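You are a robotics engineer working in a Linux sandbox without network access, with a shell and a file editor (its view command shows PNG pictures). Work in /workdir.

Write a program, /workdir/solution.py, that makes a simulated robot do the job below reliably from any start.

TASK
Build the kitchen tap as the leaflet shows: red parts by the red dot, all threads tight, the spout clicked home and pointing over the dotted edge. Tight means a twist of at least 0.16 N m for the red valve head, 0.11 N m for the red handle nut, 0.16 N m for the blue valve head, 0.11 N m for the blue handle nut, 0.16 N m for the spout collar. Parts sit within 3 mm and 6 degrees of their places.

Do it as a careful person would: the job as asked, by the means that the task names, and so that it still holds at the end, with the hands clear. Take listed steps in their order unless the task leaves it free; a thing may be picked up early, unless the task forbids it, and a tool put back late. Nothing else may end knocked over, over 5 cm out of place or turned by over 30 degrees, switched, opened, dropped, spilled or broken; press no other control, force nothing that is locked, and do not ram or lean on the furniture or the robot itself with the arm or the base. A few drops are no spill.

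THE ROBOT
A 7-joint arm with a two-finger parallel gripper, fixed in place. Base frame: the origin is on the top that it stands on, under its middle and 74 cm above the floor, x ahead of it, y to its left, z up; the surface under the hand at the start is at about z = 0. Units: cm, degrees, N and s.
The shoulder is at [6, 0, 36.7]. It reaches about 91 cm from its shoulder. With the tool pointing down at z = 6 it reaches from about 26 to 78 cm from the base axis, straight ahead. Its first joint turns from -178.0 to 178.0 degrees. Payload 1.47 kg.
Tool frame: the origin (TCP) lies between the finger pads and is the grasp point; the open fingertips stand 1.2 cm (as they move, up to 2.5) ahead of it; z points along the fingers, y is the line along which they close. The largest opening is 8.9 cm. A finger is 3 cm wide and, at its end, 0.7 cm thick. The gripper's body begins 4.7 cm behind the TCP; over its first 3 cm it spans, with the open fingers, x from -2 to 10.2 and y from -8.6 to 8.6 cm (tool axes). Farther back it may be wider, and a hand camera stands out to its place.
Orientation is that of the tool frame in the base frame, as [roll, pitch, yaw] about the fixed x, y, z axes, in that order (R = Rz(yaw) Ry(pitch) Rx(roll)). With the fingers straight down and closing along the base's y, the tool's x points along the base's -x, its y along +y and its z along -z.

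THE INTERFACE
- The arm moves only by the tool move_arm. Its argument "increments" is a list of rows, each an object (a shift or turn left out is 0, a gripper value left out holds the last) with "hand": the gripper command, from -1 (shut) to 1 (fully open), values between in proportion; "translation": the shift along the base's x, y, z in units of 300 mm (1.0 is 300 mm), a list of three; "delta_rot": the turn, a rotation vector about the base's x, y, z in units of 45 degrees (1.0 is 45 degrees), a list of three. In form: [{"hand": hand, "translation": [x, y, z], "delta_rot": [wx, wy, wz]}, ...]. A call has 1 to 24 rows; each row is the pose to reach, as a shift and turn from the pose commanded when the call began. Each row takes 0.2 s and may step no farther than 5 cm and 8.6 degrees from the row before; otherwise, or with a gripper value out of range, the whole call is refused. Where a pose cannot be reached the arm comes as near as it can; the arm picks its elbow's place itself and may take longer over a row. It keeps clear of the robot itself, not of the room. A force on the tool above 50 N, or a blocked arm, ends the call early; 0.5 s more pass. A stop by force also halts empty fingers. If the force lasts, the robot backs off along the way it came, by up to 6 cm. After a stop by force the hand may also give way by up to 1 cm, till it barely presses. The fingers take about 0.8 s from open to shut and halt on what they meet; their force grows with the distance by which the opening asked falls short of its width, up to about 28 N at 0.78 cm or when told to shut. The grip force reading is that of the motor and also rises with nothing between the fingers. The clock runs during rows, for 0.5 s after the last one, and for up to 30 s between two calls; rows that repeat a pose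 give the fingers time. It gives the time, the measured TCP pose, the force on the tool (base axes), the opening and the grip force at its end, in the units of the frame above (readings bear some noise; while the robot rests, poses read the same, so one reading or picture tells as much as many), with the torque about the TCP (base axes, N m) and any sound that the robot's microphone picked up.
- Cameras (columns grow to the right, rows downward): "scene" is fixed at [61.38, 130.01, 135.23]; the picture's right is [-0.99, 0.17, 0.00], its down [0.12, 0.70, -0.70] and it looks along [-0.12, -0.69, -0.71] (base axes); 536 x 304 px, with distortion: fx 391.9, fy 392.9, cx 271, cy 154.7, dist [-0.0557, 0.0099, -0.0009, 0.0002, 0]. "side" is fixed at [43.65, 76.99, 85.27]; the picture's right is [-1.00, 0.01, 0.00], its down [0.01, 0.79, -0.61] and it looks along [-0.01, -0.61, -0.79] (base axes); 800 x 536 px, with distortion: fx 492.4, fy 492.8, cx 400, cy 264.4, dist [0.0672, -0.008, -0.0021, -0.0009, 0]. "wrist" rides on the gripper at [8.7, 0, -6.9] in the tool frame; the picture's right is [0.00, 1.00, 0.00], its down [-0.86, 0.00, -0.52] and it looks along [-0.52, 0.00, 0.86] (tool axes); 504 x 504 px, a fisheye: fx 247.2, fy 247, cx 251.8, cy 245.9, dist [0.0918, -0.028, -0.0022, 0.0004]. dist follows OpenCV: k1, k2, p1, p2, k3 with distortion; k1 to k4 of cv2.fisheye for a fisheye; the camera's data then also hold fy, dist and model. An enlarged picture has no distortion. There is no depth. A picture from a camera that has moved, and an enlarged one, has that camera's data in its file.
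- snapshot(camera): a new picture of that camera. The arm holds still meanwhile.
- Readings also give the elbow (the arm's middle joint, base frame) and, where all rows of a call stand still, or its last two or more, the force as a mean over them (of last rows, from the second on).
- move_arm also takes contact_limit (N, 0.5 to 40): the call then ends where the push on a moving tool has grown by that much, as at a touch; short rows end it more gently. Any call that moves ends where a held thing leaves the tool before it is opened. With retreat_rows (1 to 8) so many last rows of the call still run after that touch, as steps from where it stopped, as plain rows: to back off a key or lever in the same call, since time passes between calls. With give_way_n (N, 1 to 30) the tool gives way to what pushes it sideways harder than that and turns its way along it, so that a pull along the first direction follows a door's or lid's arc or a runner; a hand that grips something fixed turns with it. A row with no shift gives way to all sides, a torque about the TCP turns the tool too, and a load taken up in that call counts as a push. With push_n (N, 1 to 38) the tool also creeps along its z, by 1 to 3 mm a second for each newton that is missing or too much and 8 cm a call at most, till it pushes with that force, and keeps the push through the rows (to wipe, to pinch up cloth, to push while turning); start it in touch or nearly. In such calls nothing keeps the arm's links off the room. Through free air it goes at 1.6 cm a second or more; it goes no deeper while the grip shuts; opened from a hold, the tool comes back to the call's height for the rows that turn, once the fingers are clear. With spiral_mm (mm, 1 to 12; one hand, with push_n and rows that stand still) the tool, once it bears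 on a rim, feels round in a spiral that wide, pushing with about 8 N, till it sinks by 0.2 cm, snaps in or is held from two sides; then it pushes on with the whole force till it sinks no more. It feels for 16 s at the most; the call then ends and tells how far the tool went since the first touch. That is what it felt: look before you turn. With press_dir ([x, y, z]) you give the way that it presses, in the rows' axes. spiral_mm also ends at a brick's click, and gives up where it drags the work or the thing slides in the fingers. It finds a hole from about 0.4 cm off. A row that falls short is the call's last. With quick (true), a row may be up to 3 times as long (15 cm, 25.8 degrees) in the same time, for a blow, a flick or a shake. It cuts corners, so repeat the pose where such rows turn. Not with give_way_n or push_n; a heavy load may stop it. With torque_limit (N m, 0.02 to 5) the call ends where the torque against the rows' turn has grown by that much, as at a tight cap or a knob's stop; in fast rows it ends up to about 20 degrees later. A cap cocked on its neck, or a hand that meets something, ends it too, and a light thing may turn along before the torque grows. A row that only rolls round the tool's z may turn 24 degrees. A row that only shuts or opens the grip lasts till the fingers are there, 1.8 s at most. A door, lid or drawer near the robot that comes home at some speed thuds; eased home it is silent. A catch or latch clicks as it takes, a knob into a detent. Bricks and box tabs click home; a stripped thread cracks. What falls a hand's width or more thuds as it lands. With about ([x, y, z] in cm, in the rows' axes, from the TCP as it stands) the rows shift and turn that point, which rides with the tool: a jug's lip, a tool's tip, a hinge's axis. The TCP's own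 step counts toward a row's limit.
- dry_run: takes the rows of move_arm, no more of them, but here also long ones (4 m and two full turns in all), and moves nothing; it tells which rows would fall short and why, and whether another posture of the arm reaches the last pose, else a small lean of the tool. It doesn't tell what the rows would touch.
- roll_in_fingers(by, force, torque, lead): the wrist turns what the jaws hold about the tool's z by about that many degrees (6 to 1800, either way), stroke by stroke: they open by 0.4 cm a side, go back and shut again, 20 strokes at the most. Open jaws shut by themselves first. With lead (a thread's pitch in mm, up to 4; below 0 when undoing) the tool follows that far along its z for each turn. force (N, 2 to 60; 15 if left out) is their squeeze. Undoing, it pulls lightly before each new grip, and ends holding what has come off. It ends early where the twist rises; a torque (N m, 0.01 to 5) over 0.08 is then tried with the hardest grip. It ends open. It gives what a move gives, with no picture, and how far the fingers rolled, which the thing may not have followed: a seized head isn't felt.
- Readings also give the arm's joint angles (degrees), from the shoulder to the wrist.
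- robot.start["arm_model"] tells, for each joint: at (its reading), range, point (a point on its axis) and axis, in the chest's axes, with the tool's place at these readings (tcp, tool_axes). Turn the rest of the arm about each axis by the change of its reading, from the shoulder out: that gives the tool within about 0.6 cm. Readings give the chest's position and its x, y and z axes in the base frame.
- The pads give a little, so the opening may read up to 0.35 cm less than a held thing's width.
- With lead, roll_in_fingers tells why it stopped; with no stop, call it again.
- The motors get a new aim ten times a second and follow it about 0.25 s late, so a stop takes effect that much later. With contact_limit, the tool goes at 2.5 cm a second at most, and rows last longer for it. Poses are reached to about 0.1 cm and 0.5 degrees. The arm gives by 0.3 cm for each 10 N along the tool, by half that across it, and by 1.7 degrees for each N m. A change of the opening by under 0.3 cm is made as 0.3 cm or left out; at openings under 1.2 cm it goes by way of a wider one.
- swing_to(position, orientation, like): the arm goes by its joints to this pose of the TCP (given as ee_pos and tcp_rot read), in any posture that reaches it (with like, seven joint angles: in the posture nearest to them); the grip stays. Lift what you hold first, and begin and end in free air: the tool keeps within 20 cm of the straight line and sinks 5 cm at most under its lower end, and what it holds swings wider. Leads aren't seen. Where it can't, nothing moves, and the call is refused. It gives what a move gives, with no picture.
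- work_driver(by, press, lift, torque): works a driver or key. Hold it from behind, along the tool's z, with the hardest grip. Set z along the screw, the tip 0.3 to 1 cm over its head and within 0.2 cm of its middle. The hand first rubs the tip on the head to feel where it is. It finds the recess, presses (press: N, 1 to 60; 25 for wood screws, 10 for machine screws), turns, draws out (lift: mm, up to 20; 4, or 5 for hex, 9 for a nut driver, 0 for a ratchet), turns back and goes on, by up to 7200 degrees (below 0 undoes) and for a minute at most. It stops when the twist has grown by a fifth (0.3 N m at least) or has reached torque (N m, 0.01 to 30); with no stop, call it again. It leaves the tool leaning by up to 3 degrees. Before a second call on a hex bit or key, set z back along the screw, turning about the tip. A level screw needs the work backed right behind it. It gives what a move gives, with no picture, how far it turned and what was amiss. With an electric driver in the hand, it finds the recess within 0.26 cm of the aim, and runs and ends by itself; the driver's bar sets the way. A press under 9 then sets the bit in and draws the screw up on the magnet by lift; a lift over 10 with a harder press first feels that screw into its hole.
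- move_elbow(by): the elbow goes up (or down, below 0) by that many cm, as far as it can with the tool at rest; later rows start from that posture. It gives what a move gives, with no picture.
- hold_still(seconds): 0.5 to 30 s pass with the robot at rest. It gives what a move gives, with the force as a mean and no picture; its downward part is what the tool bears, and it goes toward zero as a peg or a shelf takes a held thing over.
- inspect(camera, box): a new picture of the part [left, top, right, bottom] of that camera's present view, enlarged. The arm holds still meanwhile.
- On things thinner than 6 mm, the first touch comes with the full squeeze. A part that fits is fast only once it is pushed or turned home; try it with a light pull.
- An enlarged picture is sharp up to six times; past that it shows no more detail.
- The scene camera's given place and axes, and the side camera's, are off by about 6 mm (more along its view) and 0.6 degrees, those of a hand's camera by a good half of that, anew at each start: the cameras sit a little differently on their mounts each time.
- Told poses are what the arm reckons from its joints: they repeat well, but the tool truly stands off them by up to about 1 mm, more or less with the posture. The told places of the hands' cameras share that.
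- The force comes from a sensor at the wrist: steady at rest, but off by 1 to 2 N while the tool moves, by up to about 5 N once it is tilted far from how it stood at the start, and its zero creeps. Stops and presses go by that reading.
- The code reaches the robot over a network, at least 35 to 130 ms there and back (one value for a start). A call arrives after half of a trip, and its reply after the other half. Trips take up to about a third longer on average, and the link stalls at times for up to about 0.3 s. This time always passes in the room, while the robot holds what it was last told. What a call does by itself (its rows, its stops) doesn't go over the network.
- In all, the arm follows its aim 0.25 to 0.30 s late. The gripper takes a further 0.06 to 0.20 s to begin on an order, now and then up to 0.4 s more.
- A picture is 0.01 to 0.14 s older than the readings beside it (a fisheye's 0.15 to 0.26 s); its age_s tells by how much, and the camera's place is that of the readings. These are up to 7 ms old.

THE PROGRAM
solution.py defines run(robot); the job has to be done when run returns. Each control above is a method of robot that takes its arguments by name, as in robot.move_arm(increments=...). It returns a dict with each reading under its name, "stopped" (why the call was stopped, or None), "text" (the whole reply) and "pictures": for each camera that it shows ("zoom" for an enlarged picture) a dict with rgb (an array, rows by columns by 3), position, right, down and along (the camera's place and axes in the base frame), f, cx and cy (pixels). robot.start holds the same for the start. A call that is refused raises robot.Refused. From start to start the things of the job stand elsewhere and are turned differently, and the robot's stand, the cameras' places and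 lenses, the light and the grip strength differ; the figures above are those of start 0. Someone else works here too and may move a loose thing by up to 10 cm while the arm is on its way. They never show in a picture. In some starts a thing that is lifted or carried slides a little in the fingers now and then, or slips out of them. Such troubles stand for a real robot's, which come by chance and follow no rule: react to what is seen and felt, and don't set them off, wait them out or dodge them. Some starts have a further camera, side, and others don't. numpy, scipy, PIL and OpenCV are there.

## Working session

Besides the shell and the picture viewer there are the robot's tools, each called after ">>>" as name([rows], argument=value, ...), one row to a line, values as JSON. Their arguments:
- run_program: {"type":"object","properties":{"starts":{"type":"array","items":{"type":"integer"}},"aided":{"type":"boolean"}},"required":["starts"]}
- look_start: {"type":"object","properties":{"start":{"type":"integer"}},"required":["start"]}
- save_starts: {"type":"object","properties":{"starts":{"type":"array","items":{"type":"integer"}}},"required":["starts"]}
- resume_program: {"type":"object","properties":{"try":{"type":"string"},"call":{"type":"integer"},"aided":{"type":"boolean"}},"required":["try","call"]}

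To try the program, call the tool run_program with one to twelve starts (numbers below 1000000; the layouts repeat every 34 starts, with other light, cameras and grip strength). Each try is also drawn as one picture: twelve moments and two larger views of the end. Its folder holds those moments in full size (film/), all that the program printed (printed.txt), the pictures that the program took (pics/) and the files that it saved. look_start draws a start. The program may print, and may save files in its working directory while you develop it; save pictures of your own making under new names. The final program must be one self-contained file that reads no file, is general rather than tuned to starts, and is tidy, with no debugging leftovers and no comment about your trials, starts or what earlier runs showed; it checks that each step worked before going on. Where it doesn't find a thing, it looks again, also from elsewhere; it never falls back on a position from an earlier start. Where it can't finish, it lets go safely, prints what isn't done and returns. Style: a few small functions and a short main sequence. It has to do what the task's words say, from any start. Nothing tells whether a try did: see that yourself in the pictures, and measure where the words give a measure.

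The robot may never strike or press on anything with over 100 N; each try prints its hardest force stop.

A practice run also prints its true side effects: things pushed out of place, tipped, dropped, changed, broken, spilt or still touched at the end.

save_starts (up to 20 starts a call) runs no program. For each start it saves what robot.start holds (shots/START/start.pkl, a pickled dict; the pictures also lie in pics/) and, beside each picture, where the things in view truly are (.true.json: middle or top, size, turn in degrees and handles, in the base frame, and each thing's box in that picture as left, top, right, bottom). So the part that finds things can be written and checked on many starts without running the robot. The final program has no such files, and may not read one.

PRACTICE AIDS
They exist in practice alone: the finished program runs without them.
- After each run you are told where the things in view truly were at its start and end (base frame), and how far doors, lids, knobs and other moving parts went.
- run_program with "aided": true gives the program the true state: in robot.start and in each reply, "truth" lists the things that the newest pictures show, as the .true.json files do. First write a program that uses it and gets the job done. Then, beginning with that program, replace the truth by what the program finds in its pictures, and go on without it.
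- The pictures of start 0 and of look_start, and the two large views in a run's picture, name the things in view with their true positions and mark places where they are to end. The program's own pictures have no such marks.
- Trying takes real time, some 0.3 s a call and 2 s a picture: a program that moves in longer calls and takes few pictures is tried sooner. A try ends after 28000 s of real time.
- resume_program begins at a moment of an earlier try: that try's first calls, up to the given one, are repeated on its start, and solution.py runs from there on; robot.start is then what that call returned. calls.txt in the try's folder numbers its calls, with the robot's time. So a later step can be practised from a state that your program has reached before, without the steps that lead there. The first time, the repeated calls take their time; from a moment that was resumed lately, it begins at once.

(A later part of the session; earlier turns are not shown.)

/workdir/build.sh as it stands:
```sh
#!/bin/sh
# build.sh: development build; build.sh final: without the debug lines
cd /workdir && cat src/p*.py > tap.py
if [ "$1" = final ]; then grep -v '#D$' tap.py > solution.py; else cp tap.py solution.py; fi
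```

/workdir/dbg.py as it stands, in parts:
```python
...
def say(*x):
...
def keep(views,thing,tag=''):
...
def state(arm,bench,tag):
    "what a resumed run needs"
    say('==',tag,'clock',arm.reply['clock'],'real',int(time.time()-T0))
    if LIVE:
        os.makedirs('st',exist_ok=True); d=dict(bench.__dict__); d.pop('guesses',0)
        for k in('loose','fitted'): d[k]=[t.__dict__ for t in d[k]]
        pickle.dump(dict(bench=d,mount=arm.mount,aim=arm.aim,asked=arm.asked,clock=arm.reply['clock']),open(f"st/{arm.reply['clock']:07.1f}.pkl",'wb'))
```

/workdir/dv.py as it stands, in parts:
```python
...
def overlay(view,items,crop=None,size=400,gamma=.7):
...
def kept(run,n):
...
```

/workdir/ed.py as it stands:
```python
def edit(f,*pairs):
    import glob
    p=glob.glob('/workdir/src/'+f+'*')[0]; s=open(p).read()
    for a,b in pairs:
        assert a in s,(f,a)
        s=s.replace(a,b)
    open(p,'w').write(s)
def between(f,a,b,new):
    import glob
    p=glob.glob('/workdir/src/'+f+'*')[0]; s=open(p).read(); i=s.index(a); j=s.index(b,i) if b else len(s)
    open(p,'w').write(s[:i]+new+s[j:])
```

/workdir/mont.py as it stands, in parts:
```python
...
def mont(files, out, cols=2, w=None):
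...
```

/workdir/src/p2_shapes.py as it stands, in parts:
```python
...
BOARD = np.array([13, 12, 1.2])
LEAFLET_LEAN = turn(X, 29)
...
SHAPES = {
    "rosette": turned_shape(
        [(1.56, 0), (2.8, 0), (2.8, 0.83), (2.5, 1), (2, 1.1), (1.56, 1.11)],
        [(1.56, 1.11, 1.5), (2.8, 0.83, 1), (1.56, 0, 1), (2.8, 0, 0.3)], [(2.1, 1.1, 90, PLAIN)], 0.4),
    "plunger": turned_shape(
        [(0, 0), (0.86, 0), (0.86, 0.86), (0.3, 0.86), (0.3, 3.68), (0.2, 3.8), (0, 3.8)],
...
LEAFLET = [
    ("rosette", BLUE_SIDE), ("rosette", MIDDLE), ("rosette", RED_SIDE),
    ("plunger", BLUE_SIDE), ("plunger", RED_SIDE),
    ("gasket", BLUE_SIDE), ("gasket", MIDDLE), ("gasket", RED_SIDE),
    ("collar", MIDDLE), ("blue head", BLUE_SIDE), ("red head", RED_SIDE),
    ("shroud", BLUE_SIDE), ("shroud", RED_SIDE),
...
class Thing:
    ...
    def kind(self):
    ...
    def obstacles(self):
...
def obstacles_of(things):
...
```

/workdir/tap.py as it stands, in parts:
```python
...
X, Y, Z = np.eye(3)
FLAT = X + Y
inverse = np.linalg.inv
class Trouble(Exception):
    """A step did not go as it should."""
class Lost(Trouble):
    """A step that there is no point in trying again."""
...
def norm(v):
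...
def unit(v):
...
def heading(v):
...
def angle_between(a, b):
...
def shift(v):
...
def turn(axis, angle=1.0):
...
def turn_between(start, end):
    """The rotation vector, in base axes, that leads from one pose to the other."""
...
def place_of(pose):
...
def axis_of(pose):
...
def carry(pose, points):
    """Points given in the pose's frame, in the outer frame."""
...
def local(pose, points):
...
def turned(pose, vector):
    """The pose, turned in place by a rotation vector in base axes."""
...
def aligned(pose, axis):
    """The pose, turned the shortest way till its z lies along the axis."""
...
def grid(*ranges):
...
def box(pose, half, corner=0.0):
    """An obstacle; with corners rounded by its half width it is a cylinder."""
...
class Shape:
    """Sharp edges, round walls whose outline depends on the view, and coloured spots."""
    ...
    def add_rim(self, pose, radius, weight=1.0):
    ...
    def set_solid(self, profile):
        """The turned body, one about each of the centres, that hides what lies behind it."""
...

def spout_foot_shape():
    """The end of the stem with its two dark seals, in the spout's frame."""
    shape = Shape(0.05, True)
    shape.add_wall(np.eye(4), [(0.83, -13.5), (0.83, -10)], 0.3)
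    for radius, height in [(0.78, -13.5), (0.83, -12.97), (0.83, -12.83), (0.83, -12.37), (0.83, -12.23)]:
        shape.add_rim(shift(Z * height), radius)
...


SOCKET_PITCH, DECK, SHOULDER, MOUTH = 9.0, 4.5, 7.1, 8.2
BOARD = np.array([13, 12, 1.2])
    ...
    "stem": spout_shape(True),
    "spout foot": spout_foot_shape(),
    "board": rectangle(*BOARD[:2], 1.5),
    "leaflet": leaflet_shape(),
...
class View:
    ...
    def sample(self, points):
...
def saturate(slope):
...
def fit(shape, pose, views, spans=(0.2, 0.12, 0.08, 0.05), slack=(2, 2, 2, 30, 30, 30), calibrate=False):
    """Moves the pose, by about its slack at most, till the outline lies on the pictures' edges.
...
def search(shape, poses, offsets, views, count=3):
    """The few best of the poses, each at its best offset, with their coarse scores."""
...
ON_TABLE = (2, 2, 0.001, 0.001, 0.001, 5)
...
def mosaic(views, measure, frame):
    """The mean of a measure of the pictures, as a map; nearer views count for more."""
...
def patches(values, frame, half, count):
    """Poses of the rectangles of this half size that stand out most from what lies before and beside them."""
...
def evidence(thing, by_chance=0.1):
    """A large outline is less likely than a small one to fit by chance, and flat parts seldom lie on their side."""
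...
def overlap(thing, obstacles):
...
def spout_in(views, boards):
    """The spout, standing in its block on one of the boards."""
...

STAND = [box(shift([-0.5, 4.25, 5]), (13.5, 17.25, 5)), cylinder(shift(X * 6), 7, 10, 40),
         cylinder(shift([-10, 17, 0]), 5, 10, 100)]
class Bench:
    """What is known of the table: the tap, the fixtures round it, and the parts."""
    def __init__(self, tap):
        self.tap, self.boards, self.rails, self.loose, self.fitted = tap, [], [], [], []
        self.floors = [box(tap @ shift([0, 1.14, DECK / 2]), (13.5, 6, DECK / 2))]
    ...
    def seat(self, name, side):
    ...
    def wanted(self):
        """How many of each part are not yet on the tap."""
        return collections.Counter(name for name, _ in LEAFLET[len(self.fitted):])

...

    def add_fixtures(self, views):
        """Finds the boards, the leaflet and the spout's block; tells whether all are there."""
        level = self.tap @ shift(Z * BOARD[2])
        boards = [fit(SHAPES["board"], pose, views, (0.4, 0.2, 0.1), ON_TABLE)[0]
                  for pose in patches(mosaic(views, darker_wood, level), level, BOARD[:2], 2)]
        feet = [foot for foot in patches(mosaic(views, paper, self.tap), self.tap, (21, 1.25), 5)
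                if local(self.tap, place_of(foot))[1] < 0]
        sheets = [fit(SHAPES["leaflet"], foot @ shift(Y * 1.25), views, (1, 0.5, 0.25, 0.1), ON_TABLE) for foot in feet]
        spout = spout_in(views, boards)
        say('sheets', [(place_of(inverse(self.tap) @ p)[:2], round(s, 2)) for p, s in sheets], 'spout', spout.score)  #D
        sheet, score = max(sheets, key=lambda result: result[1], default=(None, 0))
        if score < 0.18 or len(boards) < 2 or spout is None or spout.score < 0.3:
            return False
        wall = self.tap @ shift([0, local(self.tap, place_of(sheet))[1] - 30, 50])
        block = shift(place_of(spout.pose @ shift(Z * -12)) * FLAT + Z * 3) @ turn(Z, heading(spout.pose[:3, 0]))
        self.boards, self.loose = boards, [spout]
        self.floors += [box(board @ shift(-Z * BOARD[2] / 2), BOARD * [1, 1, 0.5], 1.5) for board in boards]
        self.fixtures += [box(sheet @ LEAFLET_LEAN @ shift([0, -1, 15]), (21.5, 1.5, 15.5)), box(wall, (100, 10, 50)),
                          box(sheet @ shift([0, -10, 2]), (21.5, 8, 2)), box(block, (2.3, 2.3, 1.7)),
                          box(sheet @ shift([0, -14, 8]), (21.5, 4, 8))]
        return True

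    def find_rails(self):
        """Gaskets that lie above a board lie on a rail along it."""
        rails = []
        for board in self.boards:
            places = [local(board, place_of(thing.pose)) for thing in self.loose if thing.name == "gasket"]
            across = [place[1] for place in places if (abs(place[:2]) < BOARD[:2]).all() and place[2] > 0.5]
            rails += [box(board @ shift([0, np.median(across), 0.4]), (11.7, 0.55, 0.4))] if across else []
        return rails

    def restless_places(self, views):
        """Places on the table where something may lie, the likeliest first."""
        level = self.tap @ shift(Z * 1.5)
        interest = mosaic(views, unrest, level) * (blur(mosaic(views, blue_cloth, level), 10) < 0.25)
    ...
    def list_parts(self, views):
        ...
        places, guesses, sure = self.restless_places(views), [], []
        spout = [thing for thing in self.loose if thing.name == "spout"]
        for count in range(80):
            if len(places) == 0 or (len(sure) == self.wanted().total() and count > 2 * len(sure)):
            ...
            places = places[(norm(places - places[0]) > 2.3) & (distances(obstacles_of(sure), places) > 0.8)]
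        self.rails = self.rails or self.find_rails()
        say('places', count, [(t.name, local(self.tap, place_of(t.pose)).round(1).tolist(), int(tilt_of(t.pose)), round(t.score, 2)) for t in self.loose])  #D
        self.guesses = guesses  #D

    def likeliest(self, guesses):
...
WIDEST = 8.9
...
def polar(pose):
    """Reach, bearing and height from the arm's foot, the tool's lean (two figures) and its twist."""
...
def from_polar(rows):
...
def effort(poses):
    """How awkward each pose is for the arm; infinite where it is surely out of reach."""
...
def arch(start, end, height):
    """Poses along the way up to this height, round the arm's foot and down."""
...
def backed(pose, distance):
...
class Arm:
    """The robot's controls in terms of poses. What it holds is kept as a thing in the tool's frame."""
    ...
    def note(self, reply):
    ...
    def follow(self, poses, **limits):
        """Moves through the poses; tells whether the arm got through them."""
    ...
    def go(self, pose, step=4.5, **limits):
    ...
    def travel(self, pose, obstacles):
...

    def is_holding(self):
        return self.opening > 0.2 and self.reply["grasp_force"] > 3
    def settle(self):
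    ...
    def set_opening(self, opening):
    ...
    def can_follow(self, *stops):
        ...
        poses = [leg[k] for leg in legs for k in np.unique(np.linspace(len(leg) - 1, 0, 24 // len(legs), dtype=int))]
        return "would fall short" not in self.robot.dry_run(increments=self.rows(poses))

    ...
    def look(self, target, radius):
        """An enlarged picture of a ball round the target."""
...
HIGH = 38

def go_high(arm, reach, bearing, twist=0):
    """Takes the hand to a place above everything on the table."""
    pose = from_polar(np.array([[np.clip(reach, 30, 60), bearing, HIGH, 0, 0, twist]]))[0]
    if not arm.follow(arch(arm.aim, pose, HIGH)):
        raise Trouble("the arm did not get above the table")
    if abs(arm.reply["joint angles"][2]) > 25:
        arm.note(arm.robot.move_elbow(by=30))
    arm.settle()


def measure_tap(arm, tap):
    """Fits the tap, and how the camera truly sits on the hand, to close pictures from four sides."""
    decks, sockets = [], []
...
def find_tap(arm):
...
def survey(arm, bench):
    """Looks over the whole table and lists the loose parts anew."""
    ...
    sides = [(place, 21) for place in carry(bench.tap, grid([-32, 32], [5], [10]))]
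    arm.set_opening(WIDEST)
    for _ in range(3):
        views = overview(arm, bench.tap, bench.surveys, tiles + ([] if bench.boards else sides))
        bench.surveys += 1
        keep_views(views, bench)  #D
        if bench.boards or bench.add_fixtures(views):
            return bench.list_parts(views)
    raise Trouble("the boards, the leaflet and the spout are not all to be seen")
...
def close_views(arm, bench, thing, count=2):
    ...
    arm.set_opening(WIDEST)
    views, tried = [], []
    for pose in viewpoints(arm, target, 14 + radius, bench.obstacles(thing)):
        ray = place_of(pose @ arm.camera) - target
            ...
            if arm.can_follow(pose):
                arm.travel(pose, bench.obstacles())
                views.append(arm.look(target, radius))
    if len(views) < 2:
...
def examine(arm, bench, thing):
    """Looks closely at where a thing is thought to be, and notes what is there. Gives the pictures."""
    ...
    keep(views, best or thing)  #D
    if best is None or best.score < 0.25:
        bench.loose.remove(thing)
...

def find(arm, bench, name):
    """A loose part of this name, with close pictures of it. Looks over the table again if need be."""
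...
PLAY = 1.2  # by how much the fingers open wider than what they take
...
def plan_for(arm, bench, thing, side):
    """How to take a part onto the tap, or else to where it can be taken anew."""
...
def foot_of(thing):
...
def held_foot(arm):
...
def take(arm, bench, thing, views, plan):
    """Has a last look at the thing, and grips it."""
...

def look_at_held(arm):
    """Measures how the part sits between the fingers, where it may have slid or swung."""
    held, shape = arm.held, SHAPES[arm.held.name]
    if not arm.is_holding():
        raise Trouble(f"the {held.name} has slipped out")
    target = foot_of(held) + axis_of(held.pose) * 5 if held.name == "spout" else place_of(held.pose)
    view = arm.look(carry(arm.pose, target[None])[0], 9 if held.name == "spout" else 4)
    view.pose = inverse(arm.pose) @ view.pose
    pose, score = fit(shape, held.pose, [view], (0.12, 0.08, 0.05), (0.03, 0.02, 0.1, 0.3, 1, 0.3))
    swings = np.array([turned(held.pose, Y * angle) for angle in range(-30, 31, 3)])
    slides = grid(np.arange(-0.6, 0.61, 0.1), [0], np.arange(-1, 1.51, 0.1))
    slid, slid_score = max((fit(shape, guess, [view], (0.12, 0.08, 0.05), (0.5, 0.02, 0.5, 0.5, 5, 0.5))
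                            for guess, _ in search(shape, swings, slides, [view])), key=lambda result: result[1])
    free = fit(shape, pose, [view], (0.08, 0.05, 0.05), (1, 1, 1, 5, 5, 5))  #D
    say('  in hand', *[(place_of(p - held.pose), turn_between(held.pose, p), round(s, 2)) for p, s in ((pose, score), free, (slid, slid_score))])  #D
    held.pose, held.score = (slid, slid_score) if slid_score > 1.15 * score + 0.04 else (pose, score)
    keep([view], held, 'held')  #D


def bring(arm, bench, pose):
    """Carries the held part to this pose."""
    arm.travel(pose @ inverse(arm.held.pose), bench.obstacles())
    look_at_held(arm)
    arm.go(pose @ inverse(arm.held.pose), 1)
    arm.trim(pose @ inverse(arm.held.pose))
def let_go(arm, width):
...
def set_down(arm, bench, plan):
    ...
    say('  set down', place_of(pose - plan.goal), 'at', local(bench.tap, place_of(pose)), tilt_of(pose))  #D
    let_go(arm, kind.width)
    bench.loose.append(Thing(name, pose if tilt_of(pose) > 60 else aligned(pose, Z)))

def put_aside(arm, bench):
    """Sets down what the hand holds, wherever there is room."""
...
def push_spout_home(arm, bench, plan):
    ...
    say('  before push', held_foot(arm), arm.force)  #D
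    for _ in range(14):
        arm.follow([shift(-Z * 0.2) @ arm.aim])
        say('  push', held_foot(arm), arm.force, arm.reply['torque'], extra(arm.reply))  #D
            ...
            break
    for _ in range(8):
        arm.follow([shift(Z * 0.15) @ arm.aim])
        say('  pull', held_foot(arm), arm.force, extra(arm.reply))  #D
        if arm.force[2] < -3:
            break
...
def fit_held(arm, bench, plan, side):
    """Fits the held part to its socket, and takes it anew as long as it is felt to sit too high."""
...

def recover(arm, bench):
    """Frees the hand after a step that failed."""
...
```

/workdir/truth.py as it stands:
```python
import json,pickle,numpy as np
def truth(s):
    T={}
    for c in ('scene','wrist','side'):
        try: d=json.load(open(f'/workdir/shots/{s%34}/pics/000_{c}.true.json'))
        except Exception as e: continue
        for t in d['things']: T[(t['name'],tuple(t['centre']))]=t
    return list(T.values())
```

View /workdir/t.png

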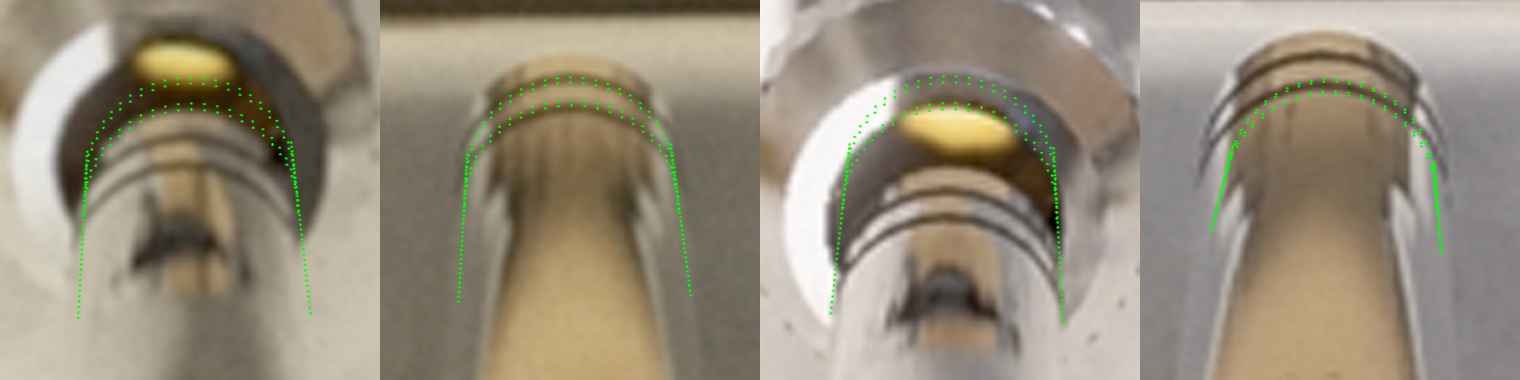

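```bash
cd /workdir; cat > e1.py <<'E'
from ed import *
between('p2','def spout_foot_shape():','SOCKET_PITCH, DECK,','')
edit('p2',('''    "spout foot": spout_foot_shape(),
''',''))
edit('p4',('''STAND = [''','''def seals_seen(view, poses):
    """How clearly the two thin dark seals at the spout's foot show at each of these poses."""
    arc = turn(Z, heading(local(poses[len(poses) // 2], view.eye)) + np.arange(-80, 81, 5))[:, :3, 0] * 0.84
    scores = []
    for height in SEALS:
        below, on, above = (view.sample(carry(poses, arc + Z * (height + step))).mean(-1) for step in (-0.25, 0, 0.25))
        scores.append(saturate((np.minimum(below, above) - on) / 4).mean(-1))
    return np.sqrt(np.prod(scores, 0))


def spout_in_hand(view, pose):
    """How the spout has slid and swung between the fingers, and how well that fits."""
    pivot = shift(Z * 1.5)
    for swing, aside, slide in ((20, 0.3, 0.8), (2.5, 0.1, 0.8), (1, 0.05, 0.3)):
        rows = grid(np.linspace(-swing, swing, 201), np.linspace(-aside, aside, 7), np.linspace(-slide, slide, 9))
        poses = shift(rows * [0, 1, 1]) @ pivot @ turn(Y, rows[:, 0]) @ inverse(pivot) @ pose
        scores = seals_seen(view, poses)
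        pose = poses[np.argmax(scores - 0.02 * abs(rows[:, 2]))]
    return pose, scores.max()


STAND = ['''))
edit('p2',('''SOCKET_PITCH, DECK,''','''SEALS = (-12.9, -12.3)
SOCKET_PITCH, DECK,'''))
E
python3 e1.py && ./build.sh && cat > s17.py <<'E'
from dv import *
import tap
ims=[]
for run,n in (('015_start0',59),('015_start0',60),('015_start12',39),('015_start12',40)):
    t,v=kept(run,n); p0=shift([0,0,2.02])@aligned(t.pose@shift(0*Z),-Z); p0[:3,3]=[0,0,2.02]
    t0=time.time(); p,s=spout_in_hand(v,p0); print(n,round(s,2),carry(p,-13.5*Z[None])[0],place_of(p),angle_between(axis_of(p),-Z).round(1),time.time()-t0)
    for dz in (-1.5,-1,-.5,0,.5,1,1.5):
        rows=grid(np.linspace(-8,8,301),np.linspace(-.3,.3,13),[dz]); pv=shift(Z*1.5); P=shift(rows*[0,1,1])@pv@turn(Y,rows[:,0])@inverse(pv)@p0; sc=seals_seen(v,P); print('   ',dz,sc.max().round(3),carry(P[sc.argmax()],-13.5*Z[None])[0],end='')
    print()
    sh=Shape(.1); [sh.add_rim(shift(Z*h),.84) for h in (*SEALS,-13.5)]; sh.centres=-12*Z[None]; sh.set_solid([(0,-1.5),(.85,-1.5),(.85,8),(0,8)])
    ims.append(overlay(v,[(sh,p)],crop=(carry(p,-12.7*Z[None])[0],1.5),size=380))
mont(ims,'t.png',4)
E
./py s17.py
```

```text
59 0.14 [-0.05  0.08 15.52] [-0.    0.08  2.02] 0.2 0.9307780265808105
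    -1.5 0.124 [ 1.39 -0.1  13.95]    -1 0.135 [ 0.34  0.05 14.52]    -0.5 0.139 [ 0.14  0.05 15.02]    0 0.135 [-0.05  0.1  15.52]    0.5 0.126 [-0.25  0.1  16.02]    1 0.11 [-0.44  0.1  16.51]    1.5 0.088 [-0.64  0.1  17.01]
60 0.27 [ 0.71  0.08 14.7 ] [0.02 0.08 1.22] 2.9 0.7203128337860107
    -1.5 0.256 [ 0.98  0.05 13.99]    -1 0.257 [ 0.78  0.1  14.5 ]    -0.5 0.256 [ 0.6   0.1  15.01]    0 0.242 [ 0.4   0.1  15.51]    0.5 0.206 [ 0.21  0.1  16.02]    1 0.158 [ 0.03  0.1  16.52]    1.5 0.113 [-0.16  0.05 17.02]
39 0.18 [ 0.14  0.1  15.32] [0.01 0.1  1.82] 0.6 0.7129454612731934
    -1.5 0.172 [ 0.89  0.15 13.99]    -1 0.167 [ 0.44  0.1  14.51]    -0.5 0.174 [ 0.25  0.1  15.02]    0 0.175 [ 0.07  0.1  15.52]    0.5 0.166 [-0.12  0.1  16.02]    1 0.149 [-0.31  0.1  16.52]    1.5 0.125 [-0.5   0.1  17.01]
40 0.29 [ 0.38  0.08 15.04] [0.01 0.08 1.54] 1.6 0.9590277671813965
    -1.5 0.271 [ 0.76  0.1  14.  ]    -1 0.281 [ 0.57  0.1  14.51]    -0.5 0.283 [ 0.39  0.1  15.01]    0 0.272 [ 0.21  0.05 15.52]    0.5 0.253 [ 0.03  0.05 16.02]    1 0.217 [-0.17  0.05 16.52]    1.5 0.163 [-0.35 -0.   17.02]
```

View /workdir/t.png

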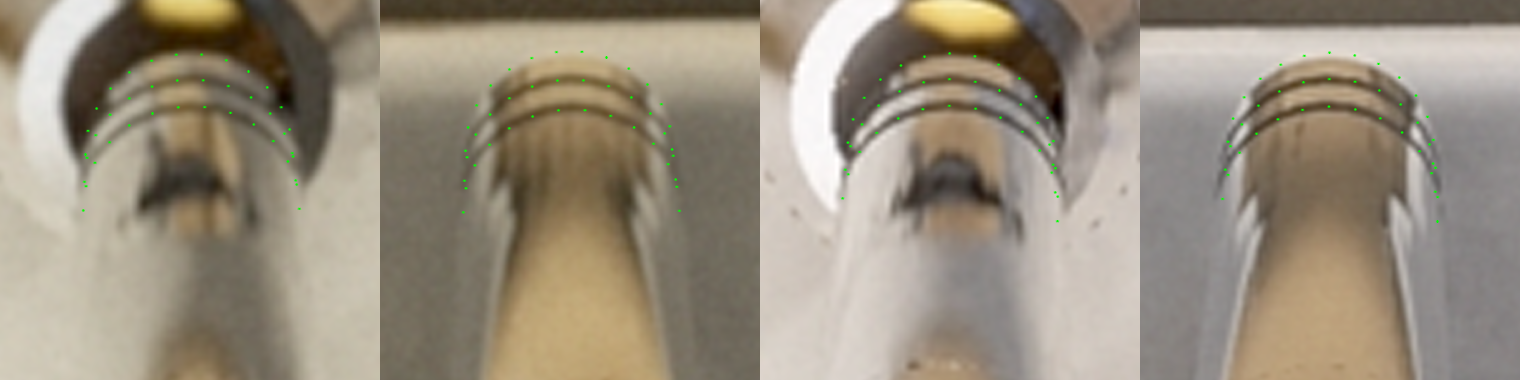

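```bash
cd /workdir; cat > s17.py <<'E'
from dv import *
def sc(view,poses,span,st,div,r):
    arc = turn(Z, heading(local(poses[len(poses) // 2], view.eye)) + np.arange(-span, span+1, 5))[:, :3, 0] * r
    scores = []
    for height in SEALS:
        below, on, above = (view.sample(carry(poses, arc + Z * (height + step))).mean(-1) for step in (-st, 0, st))
        scores.append(saturate((np.minimum(below, above) - on) / div).mean(-1))
    return np.min(scores, 0)
D=[]
for run,n in (('015_start0',59),('015_start0',60),('015_start12',39),('015_start12',40)):
    t,v=kept(run,n); p0=aligned(t.pose,-Z); p0[:3,3]=[0,0,2.02]
    rows=grid(np.arange(-20,20,.1),np.linspace(-.3,.3,13),[0]); pv=shift(Z*1.5); P=shift(rows*[0,1,1])@pv@turn(Y,rows[:,0])@inverse(pv)@p0
    D.append((v,P,rows))
for args in itertools.product((50,70),(.18,.25),(1,),(.84,.87)):
    out=[]
    for v,P,rows in D:
        s=sc(v,P,*args); k=s.argmax(); out.append(f'{rows[k,0]:.1f} {rows[k,1]:.2f} {s[k]:.2f}/{s[abs(rows[:,0]-rows[k,0])>.6].max():.2f}')
    print(args,' | '.join(out))
E
./py s17.py
```

```text
(50, 0.18, 1, 0.84) -0.2 0.05 0.31/0.13 | 1.6 0.05 0.44/0.10 | 0.3 0.10 0.34/0.17 | 0.8 0.10 0.49/0.10
(50, 0.18, 1, 0.87) -0.3 0.10 0.27/0.13 | 1.5 0.10 0.50/0.11 | 0.1 0.10 0.32/0.17 | 0.7 0.05 0.52/0.11
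(50, 0.25, 1, 0.84) -0.2 0.05 0.38/0.22 | 1.7 0.10 0.62/0.15 | 0.3 0.10 0.40/0.27 | 0.8 0.05 0.61/0.14
(50, 0.25, 1, 0.87) -0.3 0.05 0.36/0.21 | 1.5 0.10 0.67/0.13 | 0.1 0.15 0.38/0.26 | 0.7 0.05 0.61/0.16
(70, 0.18, 1, 0.84) -0.2 0.05 0.23/0.12 | 1.6 0.05 0.34/0.08 | 0.3 0.10 0.25/0.13 | 0.8 0.05 0.39/0.09
(70, 0.18, 1, 0.87) -0.3 0.10 0.20/0.12 | 1.5 0.10 0.36/0.08 | 0.1 0.10 0.23/0.13 | 0.7 0.05 0.39/0.08
(70, 0.25, 1, 0.84) -0.2 0.05 0.28/0.17 | 1.7 0.10 0.49/0.13 | 0.3 0.10 0.29/0.22 | 0.8 0.05 0.48/0.13
(70, 0.25, 1, 0.87) -0.3 0.05 0.26/0.17 | 1.5 0.10 0.49/0.12 | 0.1 0.15 0.27/0.20 | 0.7 0.10 0.48/0.12
```

```bash
cd /workdir; cat > e1.py <<'E'
from ed import *
between('p4','def seals_seen(','STAND = [','''def spout_in_hand(view, pose):
    """How the spout has swung between the fingers, by the two thin dark seals at its foot, and how clear they are."""
    swing, aside = grid(np.arange(-20, 20, 0.1), np.linspace(-0.2, 0.2, 9)).T
    poses = shift(np.outer(aside, Y) + Z * 1.5) @ turn(Y, swing) @ shift(Z * -1.5) @ pose
    arc = turn(Z, heading(local(pose, view.eye)) + np.arange(-50, 51, 5))[:, :3, 0] * 0.85
    below, on, above = (np.array([view.sample(carry(poses, arc + Z * (height + step))).mean(-1) for height in SEALS])
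                        for step in (-0.18, 0, 0.18))
    scores = saturate(np.minimum(below, above) - on).mean(-1).min(0)
    return poses[scores.argmax()], scores.max()


''')
between('p4','    def add_fixtures(','    def find_rails(','''    def add_fixtures(self, views):
        """Finds the boards and the leaflet; tells whether all are there."""
        level = self.tap @ shift(Z * BOARD[2])
        boards = [fit(SHAPES["board"], pose, views, (0.4, 0.2, 0.1), ON_TABLE)[0]
                  for pose in patches(mosaic(views, darker_wood, level), level, BOARD[:2], 2)]
        feet = [foot for foot in patches(mosaic(views, paper, self.tap), self.tap, (21, 1.25), 5)
                if local(self.tap, place_of(foot))[1] < 0]
        sheets = [fit(SHAPES["leaflet"], foot @ shift(Y * 1.25), views, (1, 0.5, 0.25, 0.1), ON_TABLE) for foot in feet]
        say('sheets', [(place_of(inverse(self.tap) @ p)[:2], round(s, 2)) for p, s in sheets])  #D
        sheet, score = max(sheets, key=lambda result: result[1], default=(None, 0))
        if score < 0.18 or len(boards) < 2:
            return False
        wall = self.tap @ shift([0, local(self.tap, place_of(sheet))[1] - 30, 50])
        self.boards = boards
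        self.floors += [box(board @ shift(-Z * BOARD[2] / 2), BOARD * [1, 1, 0.5], 1.5) for board in boards]
        self.fixtures += [box(sheet @ LEAFLET_LEAN @ shift([0, -1, 15]), (21.5, 1.5, 15.5)), box(wall, (100, 10, 50)),
                          box(sheet @ shift([0, -10, 2]), (21.5, 8, 2)), box(sheet @ shift([0, -14, 8]), (21.5, 4, 8))]
        return True

    def add_spout(self, views):
        """Finds the spout and the block that it stands in; tells whether they are there."""
        spout = spout_in(views, self.boards)
        say('spout', spout.score)  #D
        if spout is None or spout.score < 0.3:
            return False
        block = shift(place_of(spout.pose @ shift(Z * -12)) * FLAT + Z * 3) @ turn(Z, heading(spout.pose[:3, 0]))
        self.loose.append(spout)
        self.fixtures.append(box(block, (2.3, 2.3, 1.7)))
        return True

    def named(self, name):
        return [thing for thing in self.loose if thing.name == name]

''')
edit('p4',('''        spout = [thing for thing in self.loose if thing.name == "spout"]
''','''        spout = self.named("spout")
'''),
('''        self.rails = self.rails or self.find_rails()
''','''        self.rails = self.rails or self.find_rails()
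        self.doubtful = [guess for guess in sorted(guesses, key=lambda guess: -evidence(guess))
                         if evidence(guess) > 0.05 and not overlap(guess, obstacles_of(sure))]
'''),
('''        self.guesses = guesses  #D
''',''),
('''self.tap, self.boards, self.rails, self.loose, self.fitted = tap, [], [], [], []''','''self.tap, self.boards, self.rails = tap, [], []
        self.loose, self.doubtful, self.fitted = [], [], []'''),
('''[local(board, place_of(thing.pose)) for thing in self.loose if thing.name == "gasket"]''','''[local(board, place_of(thing.pose)) for thing in self.named("gasket")]'''))
between('p6','def go_high(','def measure_tap(','''def go_high(arm, reach, bearing, twist=0):
    """Takes the hand to a place above everything on the table, and the arm to its usual posture."""
    pose = from_polar(np.array([[np.clip(reach, 32, 60), bearing, HIGH, 0, 0, twist]]))[0]
    arrived = arm.follow(arch(arm.aim, pose, HIGH))
    if not arrived and arm.pose[2, 3] < 25 and not arm.go(shift(unit(place_of(pose - arm.aim)) * 15) @ arm.aim):
        raise Trouble("the arm did not get above the table")
    if not arrived or arm.is_wound():
        arm.swing(pose)
    arm.settle()


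''')
edit('p6',('''        if bench.boards or bench.add_fixtures(views):
            return''','''        if (bench.boards or bench.add_fixtures(views)) and (bench.named("spout") or bench.add_spout(views)):
            return'''),
('''tiles + ([] if bench.boards else sides)''','''tiles + ([] if bench.named("spout") else sides)'''),
('''    arm.set_opening(WIDEST)
    views, tried = [], []
''','''    if arm.is_wound():
        go_high(arm, *polar(shift(target))[:2])
    views, tried = [], []
'''),
('''                arm.travel(pose, bench.obstacles())
                views.append(''','''                arm.travel(pose, bench.obstacles(), WIDEST)
                views.append('''),
('''    if best is None or best.score < 0.25:''','''    bench.doubtful = [guess for guess in bench.doubtful if norm(place_of(guess.pose - thing.pose)) > 2]
    if best is None or best.score < 0.25:'''))
between('p6','def find(',None,'''def candidates(bench, name):
    """What may be a part of this name: first what is listed as one, then a few doubtful guesses."""
    yield from sorted(bench.named(name), key=lambda thing: (thing.failures, -thing.score))
    for _ in range(3):
        for guess in [guess for guess in bench.doubtful if guess.name == name][:1]:
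            bench.loose = [thing for thing in bench.loose if not overlap(guess, thing.obstacles())] + [guess]
            yield guess


def find(arm, bench, name):
    """A loose part of this name, with close pictures of it. Looks over the table again if need be."""
    for attempt in range(4):
        if attempt:
            print(f"Looking for the {name} again")
            survey(arm, bench)
        for thing in candidates(bench, name):
            thing.failures += 1
            views = examine(arm, bench, thing)
            if thing in bench.named(name):
                return thing, views
    raise Lost(f"the {name} is nowhere to be seen")
''')
edit('p6',('''                arm.travel(pose, bench.obstacles(), WIDEST)''','''                arm.travel(pose, bench.obstacles())'''),
('''    views, tried = [], []
''','''    arm.set_opening(WIDEST)
    views, tried = [], []
'''))
edit('p5',('''    def is_holding(self):''','''    def is_wound(self):
        """Whether the elbow hangs aside, or the wrist has turned over."""
        _, _, elbow, _, wrist, bend, _ = self.reply["joint angles"]
        return abs(elbow) > 25 or abs(wrist) > 70 or bend < 10

    def swing(self, pose):
        """Goes by the joints to a high pose, with the elbow up and the wrist straight."""
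        _, bearing, _, _, _, twist = polar(pose)
        say('  swing from', self.reply['joint angles'])  #D
        self.note(self.robot.swing_to(position=place_of(pose).tolist(), like=[bearing, -10, 0, 120, 0, 70, -twist],
                                      orientation=Rotation.from_matrix(pose[:3, :3]).as_euler("xyz", True).tolist()))
        self.aim = self.pose
        say('  swung to', self.reply['joint angles'], self.reply['stopped'])  #D

    def is_holding(self):'''),
('''        return "would fall short" not in self.robot.dry_run(increments=self.rows(poses))''','''        reply = self.robot.dry_run(increments=self.rows(poses))
        say('    dry', self.reply['joint angles'], polar(np.array(stops)).round(), str(reply["would fall short"])[:150]) if "would fall short" in reply else 0  #D
        return "would fall short" not in reply'''))
between('p8','def look_at_held(','def bring(','''def look_at_held(arm):
    """Measures how the part sits between the fingers, where it may have slid or swung."""
    held, shape = arm.held, SHAPES[arm.held.name]
    if not arm.is_holding():
        raise Trouble(f"the {held.name} has slipped out")
    view = arm.look(held_foot(arm), 6) if held.name == "spout" else arm.look(place_of(arm.pose @ held.pose), 4)
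    view.pose = inverse(arm.pose) @ view.pose
    if held.name == "spout":
        pose, score = spout_in_hand(view, held.pose)
        say('  spout in hand', foot_of(Thing('spout', pose)) - foot_of(held), score)  #D
        held.pose = pose if score > 0.2 else held.pose
        keep([view], held, 'held')  #D
        return
    pose, score = fit(shape, held.pose, [view], (0.12, 0.08, 0.05), (0.03, 0.02, 0.1, 0.3, 1, 0.3))
    swings = np.array([turned(held.pose, Y * angle) for angle in range(-30, 31, 3)])
    slides = grid(np.arange(-0.6, 0.61, 0.1), [0], np.arange(-1, 1.51, 0.1))
    slid, slid_score = max((fit(shape, guess, [view], (0.12, 0.08, 0.05), (0.5, 0.02, 0.5, 0.5, 5, 0.5))
                            for guess, _ in search(shape, swings, slides, [view])), key=lambda result: result[1])
    say('  in hand', *[(place_of(p - held.pose), turn_between(held.pose, p).round(), round(s, 2)) for p, s in ((pose, score), (slid, slid_score))], 'SLID' * int(slid_score > 1.15 * score + 0.04))  #D
    held.pose, held.score = (slid, slid_score) if slid_score > 1.15 * score + 0.04 else (pose, score)
    keep([view], held, 'held')  #D


''')
between('p8','def recover(',None,'''def free_hand(arm, bench):
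    """Empties the hand and takes it clear, after a step that failed."""
    if arm.held and arm.is_holding():
        return put_aside(arm, bench)
    slipped, arm.held = arm.held, None
    arm.set_opening(min(arm.opening + PLAY, WIDEST))
    if arm.pose[2, 3] < 20:
        arm.go(backed(arm.aim, 5), 1.5)
    if slipped:
        survey(arm, bench)


def fit_part(arm, bench, name, side):
    """Finds a part, stands it up if need be, and fits it."""
    troubled = False
    for _ in range(12):
        try:
            if troubled:
                free_hand(arm, bench)
            troubled = False
            thing, views = find(arm, bench, name)
            plan = plan_for(arm, bench, thing, side)
            take(arm, bench, thing, views, plan)
            if not plan.onto_tap:
                set_down(arm, bench, plan)
            elif fit_held(arm, bench, plan, side):
                return bench.fitted.append(Thing(name, bench.seat(name, side)))
            else:
                print(f"The {name} has come off the tap")
                survey(arm, bench)
        except Lost:
            raise
        except (Trouble, arm.robot.Refused) as trouble:
            print("Trying again:", trouble)
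            say('TROUBLE', trouble, arm.reply['joint angles'])  #D
            troubled = True
    raise Lost(f"the {name} could not be fitted")


# ---------------------------------------------------------------- the job

def prepare(arm):
    import dev  #D
    bench = dev.resume(arm, globals())  #D
    if bench: return bench  #D
    bench = Bench(find_tap(arm))
    survey(arm, bench)
    return bench


def run(robot):
    import dev; dev.add_picture(robot)  #D
    arm = Arm(robot)
    bench = prepare(arm)
    for name, side in LEAFLET[len(bench.fitted):]:
        state(arm, bench, f'{name} {side}')  #D
        if dev.skip(len(bench.fitted)):  #D
            bench.fitted.append(Thing(name, shift(-Z * 50)))  #D
            continue  #D
        try:  #D
            fit_part(arm, bench, name, side)
        except (RuntimeError, Lost) as e:  #D
            return print(e)  #D
    state(arm, bench, 'end')  #D
    go_high(arm, 35, polar(arm.aim)[1])
''')
edit('p8',('''    for _ in range(14):
        arm.follow([shift(-Z * 0.2) @ arm.aim])''','''    for _ in range(26):
        arm.follow([shift(-Z * 0.2) @ arm.aim])'''),('''arm.force[2] < -3:''','''arm.force[2] < -7:'''),('''    for _ in range(8):
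        arm.follow([shift(Z * 0.15)''','''    for _ in range(12):
        arm.follow([shift(Z * 0.15)'''),('''    look_at_held(arm)
    let_go(arm, kind.width)
    return True''','''    let_go(arm, kind.width)
    return True'''))
E
python3 e1.py; cat > dev.py <<'E'
"resuming a development run from a saved state"
import os,glob,pickle,re,numpy as np
def add_picture(robot):
    if robot.start['clock']>0.5:
        pics=robot.snapshot(camera='wrist')['pictures']; r=dict(robot.start); r['pictures']=pics; robot.start=r
def resume(arm,G):
    clock=arm.robot.start['clock']
    if clock<0.5: return None
    start=re.search(r'start(\d+)',os.getcwd()).group(1)
    files=sorted(glob.glob(f'/workdir/runs/*_start{start}/st/{clock:07.1f}.pkl'))
    d=pickle.load(open(files[-1],'rb'))
    arm.mount,arm.aim,arm.asked=d['mount'],d['aim'],d['asked']
    b=G['Bench'](d['bench']['tap']); b.__dict__.update(d['bench'])
    for k in('loose','fitted','doubtful'): setattr(b,k,[G['Thing'](**t) for t in d['bench'].get(k,[])])
    return b
def skip(k):
    import json
    start=re.search(r'start(\d+)',os.getcwd()).group(1)
    return k in json.load(open('/workdir/skip.json')).get(start,[])
E
sed -i "s/for k in('loose','fitted'): d\[k\]/for k in('loose','fitted','doubtful'): d[k]/" dbg.py; ./build.sh; ./py s11.py 11 16 4 2>&1 | cut -c1-330
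```

```text
11 plunger  [h[0.4 0. ] tap tilt 0 lean 14 pick [18. -0. 14.  0.] put [47.  1. 14. -4.] rest 0 at [-9.  0.  8.]] 1.0
11 gasket  [h[-0.   0.7] stand tilt 0 lean 38 pick [ 11. -27.  27.  44.] put [26.  0. 17. -1.] rest 21 at [24.  1.  2.]] 1.9
11 gasket  [h[0.3 0. ] stand tilt 0 lean 30 pick [14. -6. 29. 11.] put [26.  0.  9. -1.] rest 21 at [24.  1.  2.]] 2.0
11 gasket  [h[-0.1 -0.1] stand tilt 0 lean 30 pick [ 13. -27.  13.  65.] put [25.  0.  9. -1.] rest 21 at [24.  1.  2.]] 1.6
11 collar  NOPLAN 0.3
11 red head  [h[-1.8 -0. ] stand tilt 98 lean 86 pick [ 24. -10.  -7. -56.] put [ 30.  -2.  -3. -37.] rest 90 at [27. -2.  3.]] [h[-1.3 -0. ] stand tilt 90 lean 46 pick [ 29. -27. -35. -38.] put [31. -2. 46.  3.] rest 0 at [21. -2.  4.]] 6.1
11 shroud  [h[-0.3  0.6] tap tilt 0 lean 7 pick [72.  0. -7.  0.] put [46. -0. -7. -4.] rest 0 at [-9.  0.  9.]] 0.9
11 shroud  [h[-1.5  0. ] stand tilt 97 lean 70 pick [58. -2. 26.  4.] put [ 57.  44. -42.  47.] rest 9 at [-21.  -2.   4.]] 3.6
11 red nut  [h[-0.3  0.3] stand tilt 0 lean 38 pick [ 78.  22. -31.  35.] put [ 59.  -3. -38.  -4.] rest 0 at [-27.   7.   2.]] 2.2
11 spout  [h[-0.6  0.2] tap tilt 0 lean 14 pick [74. 11. -8. 53.] put [ 40.   8. -12.  33.] rest 0 at [-0. -0. 19.]] 1.3
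16 plunger  [h[0.9 0.2] tap tilt 0 lean 14 pick [16. -2. 14.  7.] put [48.  1. 14. -4.] rest 0 at [-9. -0.  8.]] 0.8
16 plunger  [h[0.2 0. ] tap tilt 0 lean 7 pick [21.  1.  7. -4.] put [34.  1.  7. -6.] rest 0 at [ 9. -0.  8.]] 1.7
16 gasket  [h[0.2 0.2] stand tilt 0 lean 30 pick [13. -6. 29. 11.] put [22. -0.  9.  1.] rest 21 at [30.  4.  2.]] 3.3
16 gasket  [h[0.2 0.2] stand tilt 0 lean 30 pick [ 11. -21.  21.  45.] put [26.  0.  9. -1.] rest 21 at [24.  1.  2.]] 1.9
16 gasket  [h[0.1 0.1] stand tilt 0 lean 30 pick [ 14. -30.   5.  80.] put [29. -1.  9.  3.] rest 21 at [21. -2.  2.]] 1.8
16 collar  [h[-0.2  0.2] stand tilt 0 lean 38 pick [ 78.  22. -31.  35.] put [ 66.   4. -38.   6.] rest 0 at [-36.  16.   2.]] 2.1
16 red head  [h[-1.8  0. ] stand tilt 97 lean 78 pick [  23.   16.  -10. -120.] put [ 50.  21. -62.  19.] rest 13 at [-21.  16.   5.]] 3.5
16 shroud  [h[-1.3  0.3] stand tilt 89 lean 70 pick [ 66. -23.  -5.  61.] put [ 62.  19. -57.  19.] rest 9 at [-27.  -2.   4.]] 3.8
16 red nut  [h[0.3 1. ] stand tilt 0 lean 54 pick [ 70. -35. -41. -40.] put [ 65.   4. -54.   4.] rest 0 at [-30.  -2.   2.]] 1.5
16 spout  [h[-0.5  0.1] tap tilt 0 lean 18 pick [ 74.  14. -11.  53.] put [ 40.  10. -15.  34.] rest 0 at [ 0.  0. 19.]] 0.9
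4 rosette  [h[-0.  0.] stand tilt 14 lean 0 pick [ 36.   2. -14.   1.] put [50. -0. -0.  5.] rest 0 at [21. -2.  2.]] 4.4
4 collar  [h[0. 0.] stand tilt 0 lean 30 pick [ 20.  23.  19. -50.] put [ 21.  15.  26. -29.] rest 0 at [-39.  16.   2.]] 2.9
4 red head  [h[-1.6 -0. ] stand tilt 104 lean 46 pick [ 62. -17. -55. -17.] put [50. -1. 40.  2.] rest 6 at [21.  1.  5.]] 5.1
4 handle  [h[-0.2  0.2] tap tilt 0 lean 7 pick [ 19.   5.   5. -40.] put [28. -3.  6. 22.] rest 0 at [-9.  0. 12.]] 0.4
4 blue nut  [h[-0.3  0.1] stand tilt 0 lean 22 pick [14. -2. 22.  6.] put [22. -1. 22.  2.] rest 0 at [-21.   4.   2.]] 2.9
4 red nut  NOPLAN 0.2
```

```bash
cd /workdir; cat >> dev.py <<'E'
def dry(k):
    import json
    start=re.search(r'start(\d+)',os.getcwd()).group(1)
    return k in json.load(open('/workdir/skip.json')).get('dry'+start,[])
E
cat > e1.py <<'E'
from ed import *
edit('p4',('''        return collections.Counter(name for name, _ in LEAFLET[len(self.fitted):])''','''        if any(t.pose[2, 3] < 0 for t in self.fitted): return collections.Counter([n for n, _ in LEAFLET[len(self.fitted):]] + [t.name for t in self.fitted if t.pose[2, 3] < 0])  #D
        return collections.Counter(name for name, _ in LEAFLET[len(self.fitted):])'''))
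edit('p8',('''            take(arm, bench, thing, views, plan)
''','''            import dev  #D
            if plan.onto_tap and dev.dry(len(bench.fitted)): return bench.fitted.append(Thing(name, shift(-Z * 50)))  #D
            take(arm, bench, thing, views, plan)
'''))
import json
def only(*k): return [i for i in range(18) if i not in k]
json.dump({'0':only(6,8,17),'12':only(6,8,17),'11':only(5,6,7),'7':only(10,16),'dry7':[10,16],'4':only(16),'dry4':[16],'25':only(10,16),'dry25':[10,16]},open('skip.json','w'))
E
python3 e1.py; ./build.sh; echo "1500 5" > limit.txt
```

```text
(no output)
```

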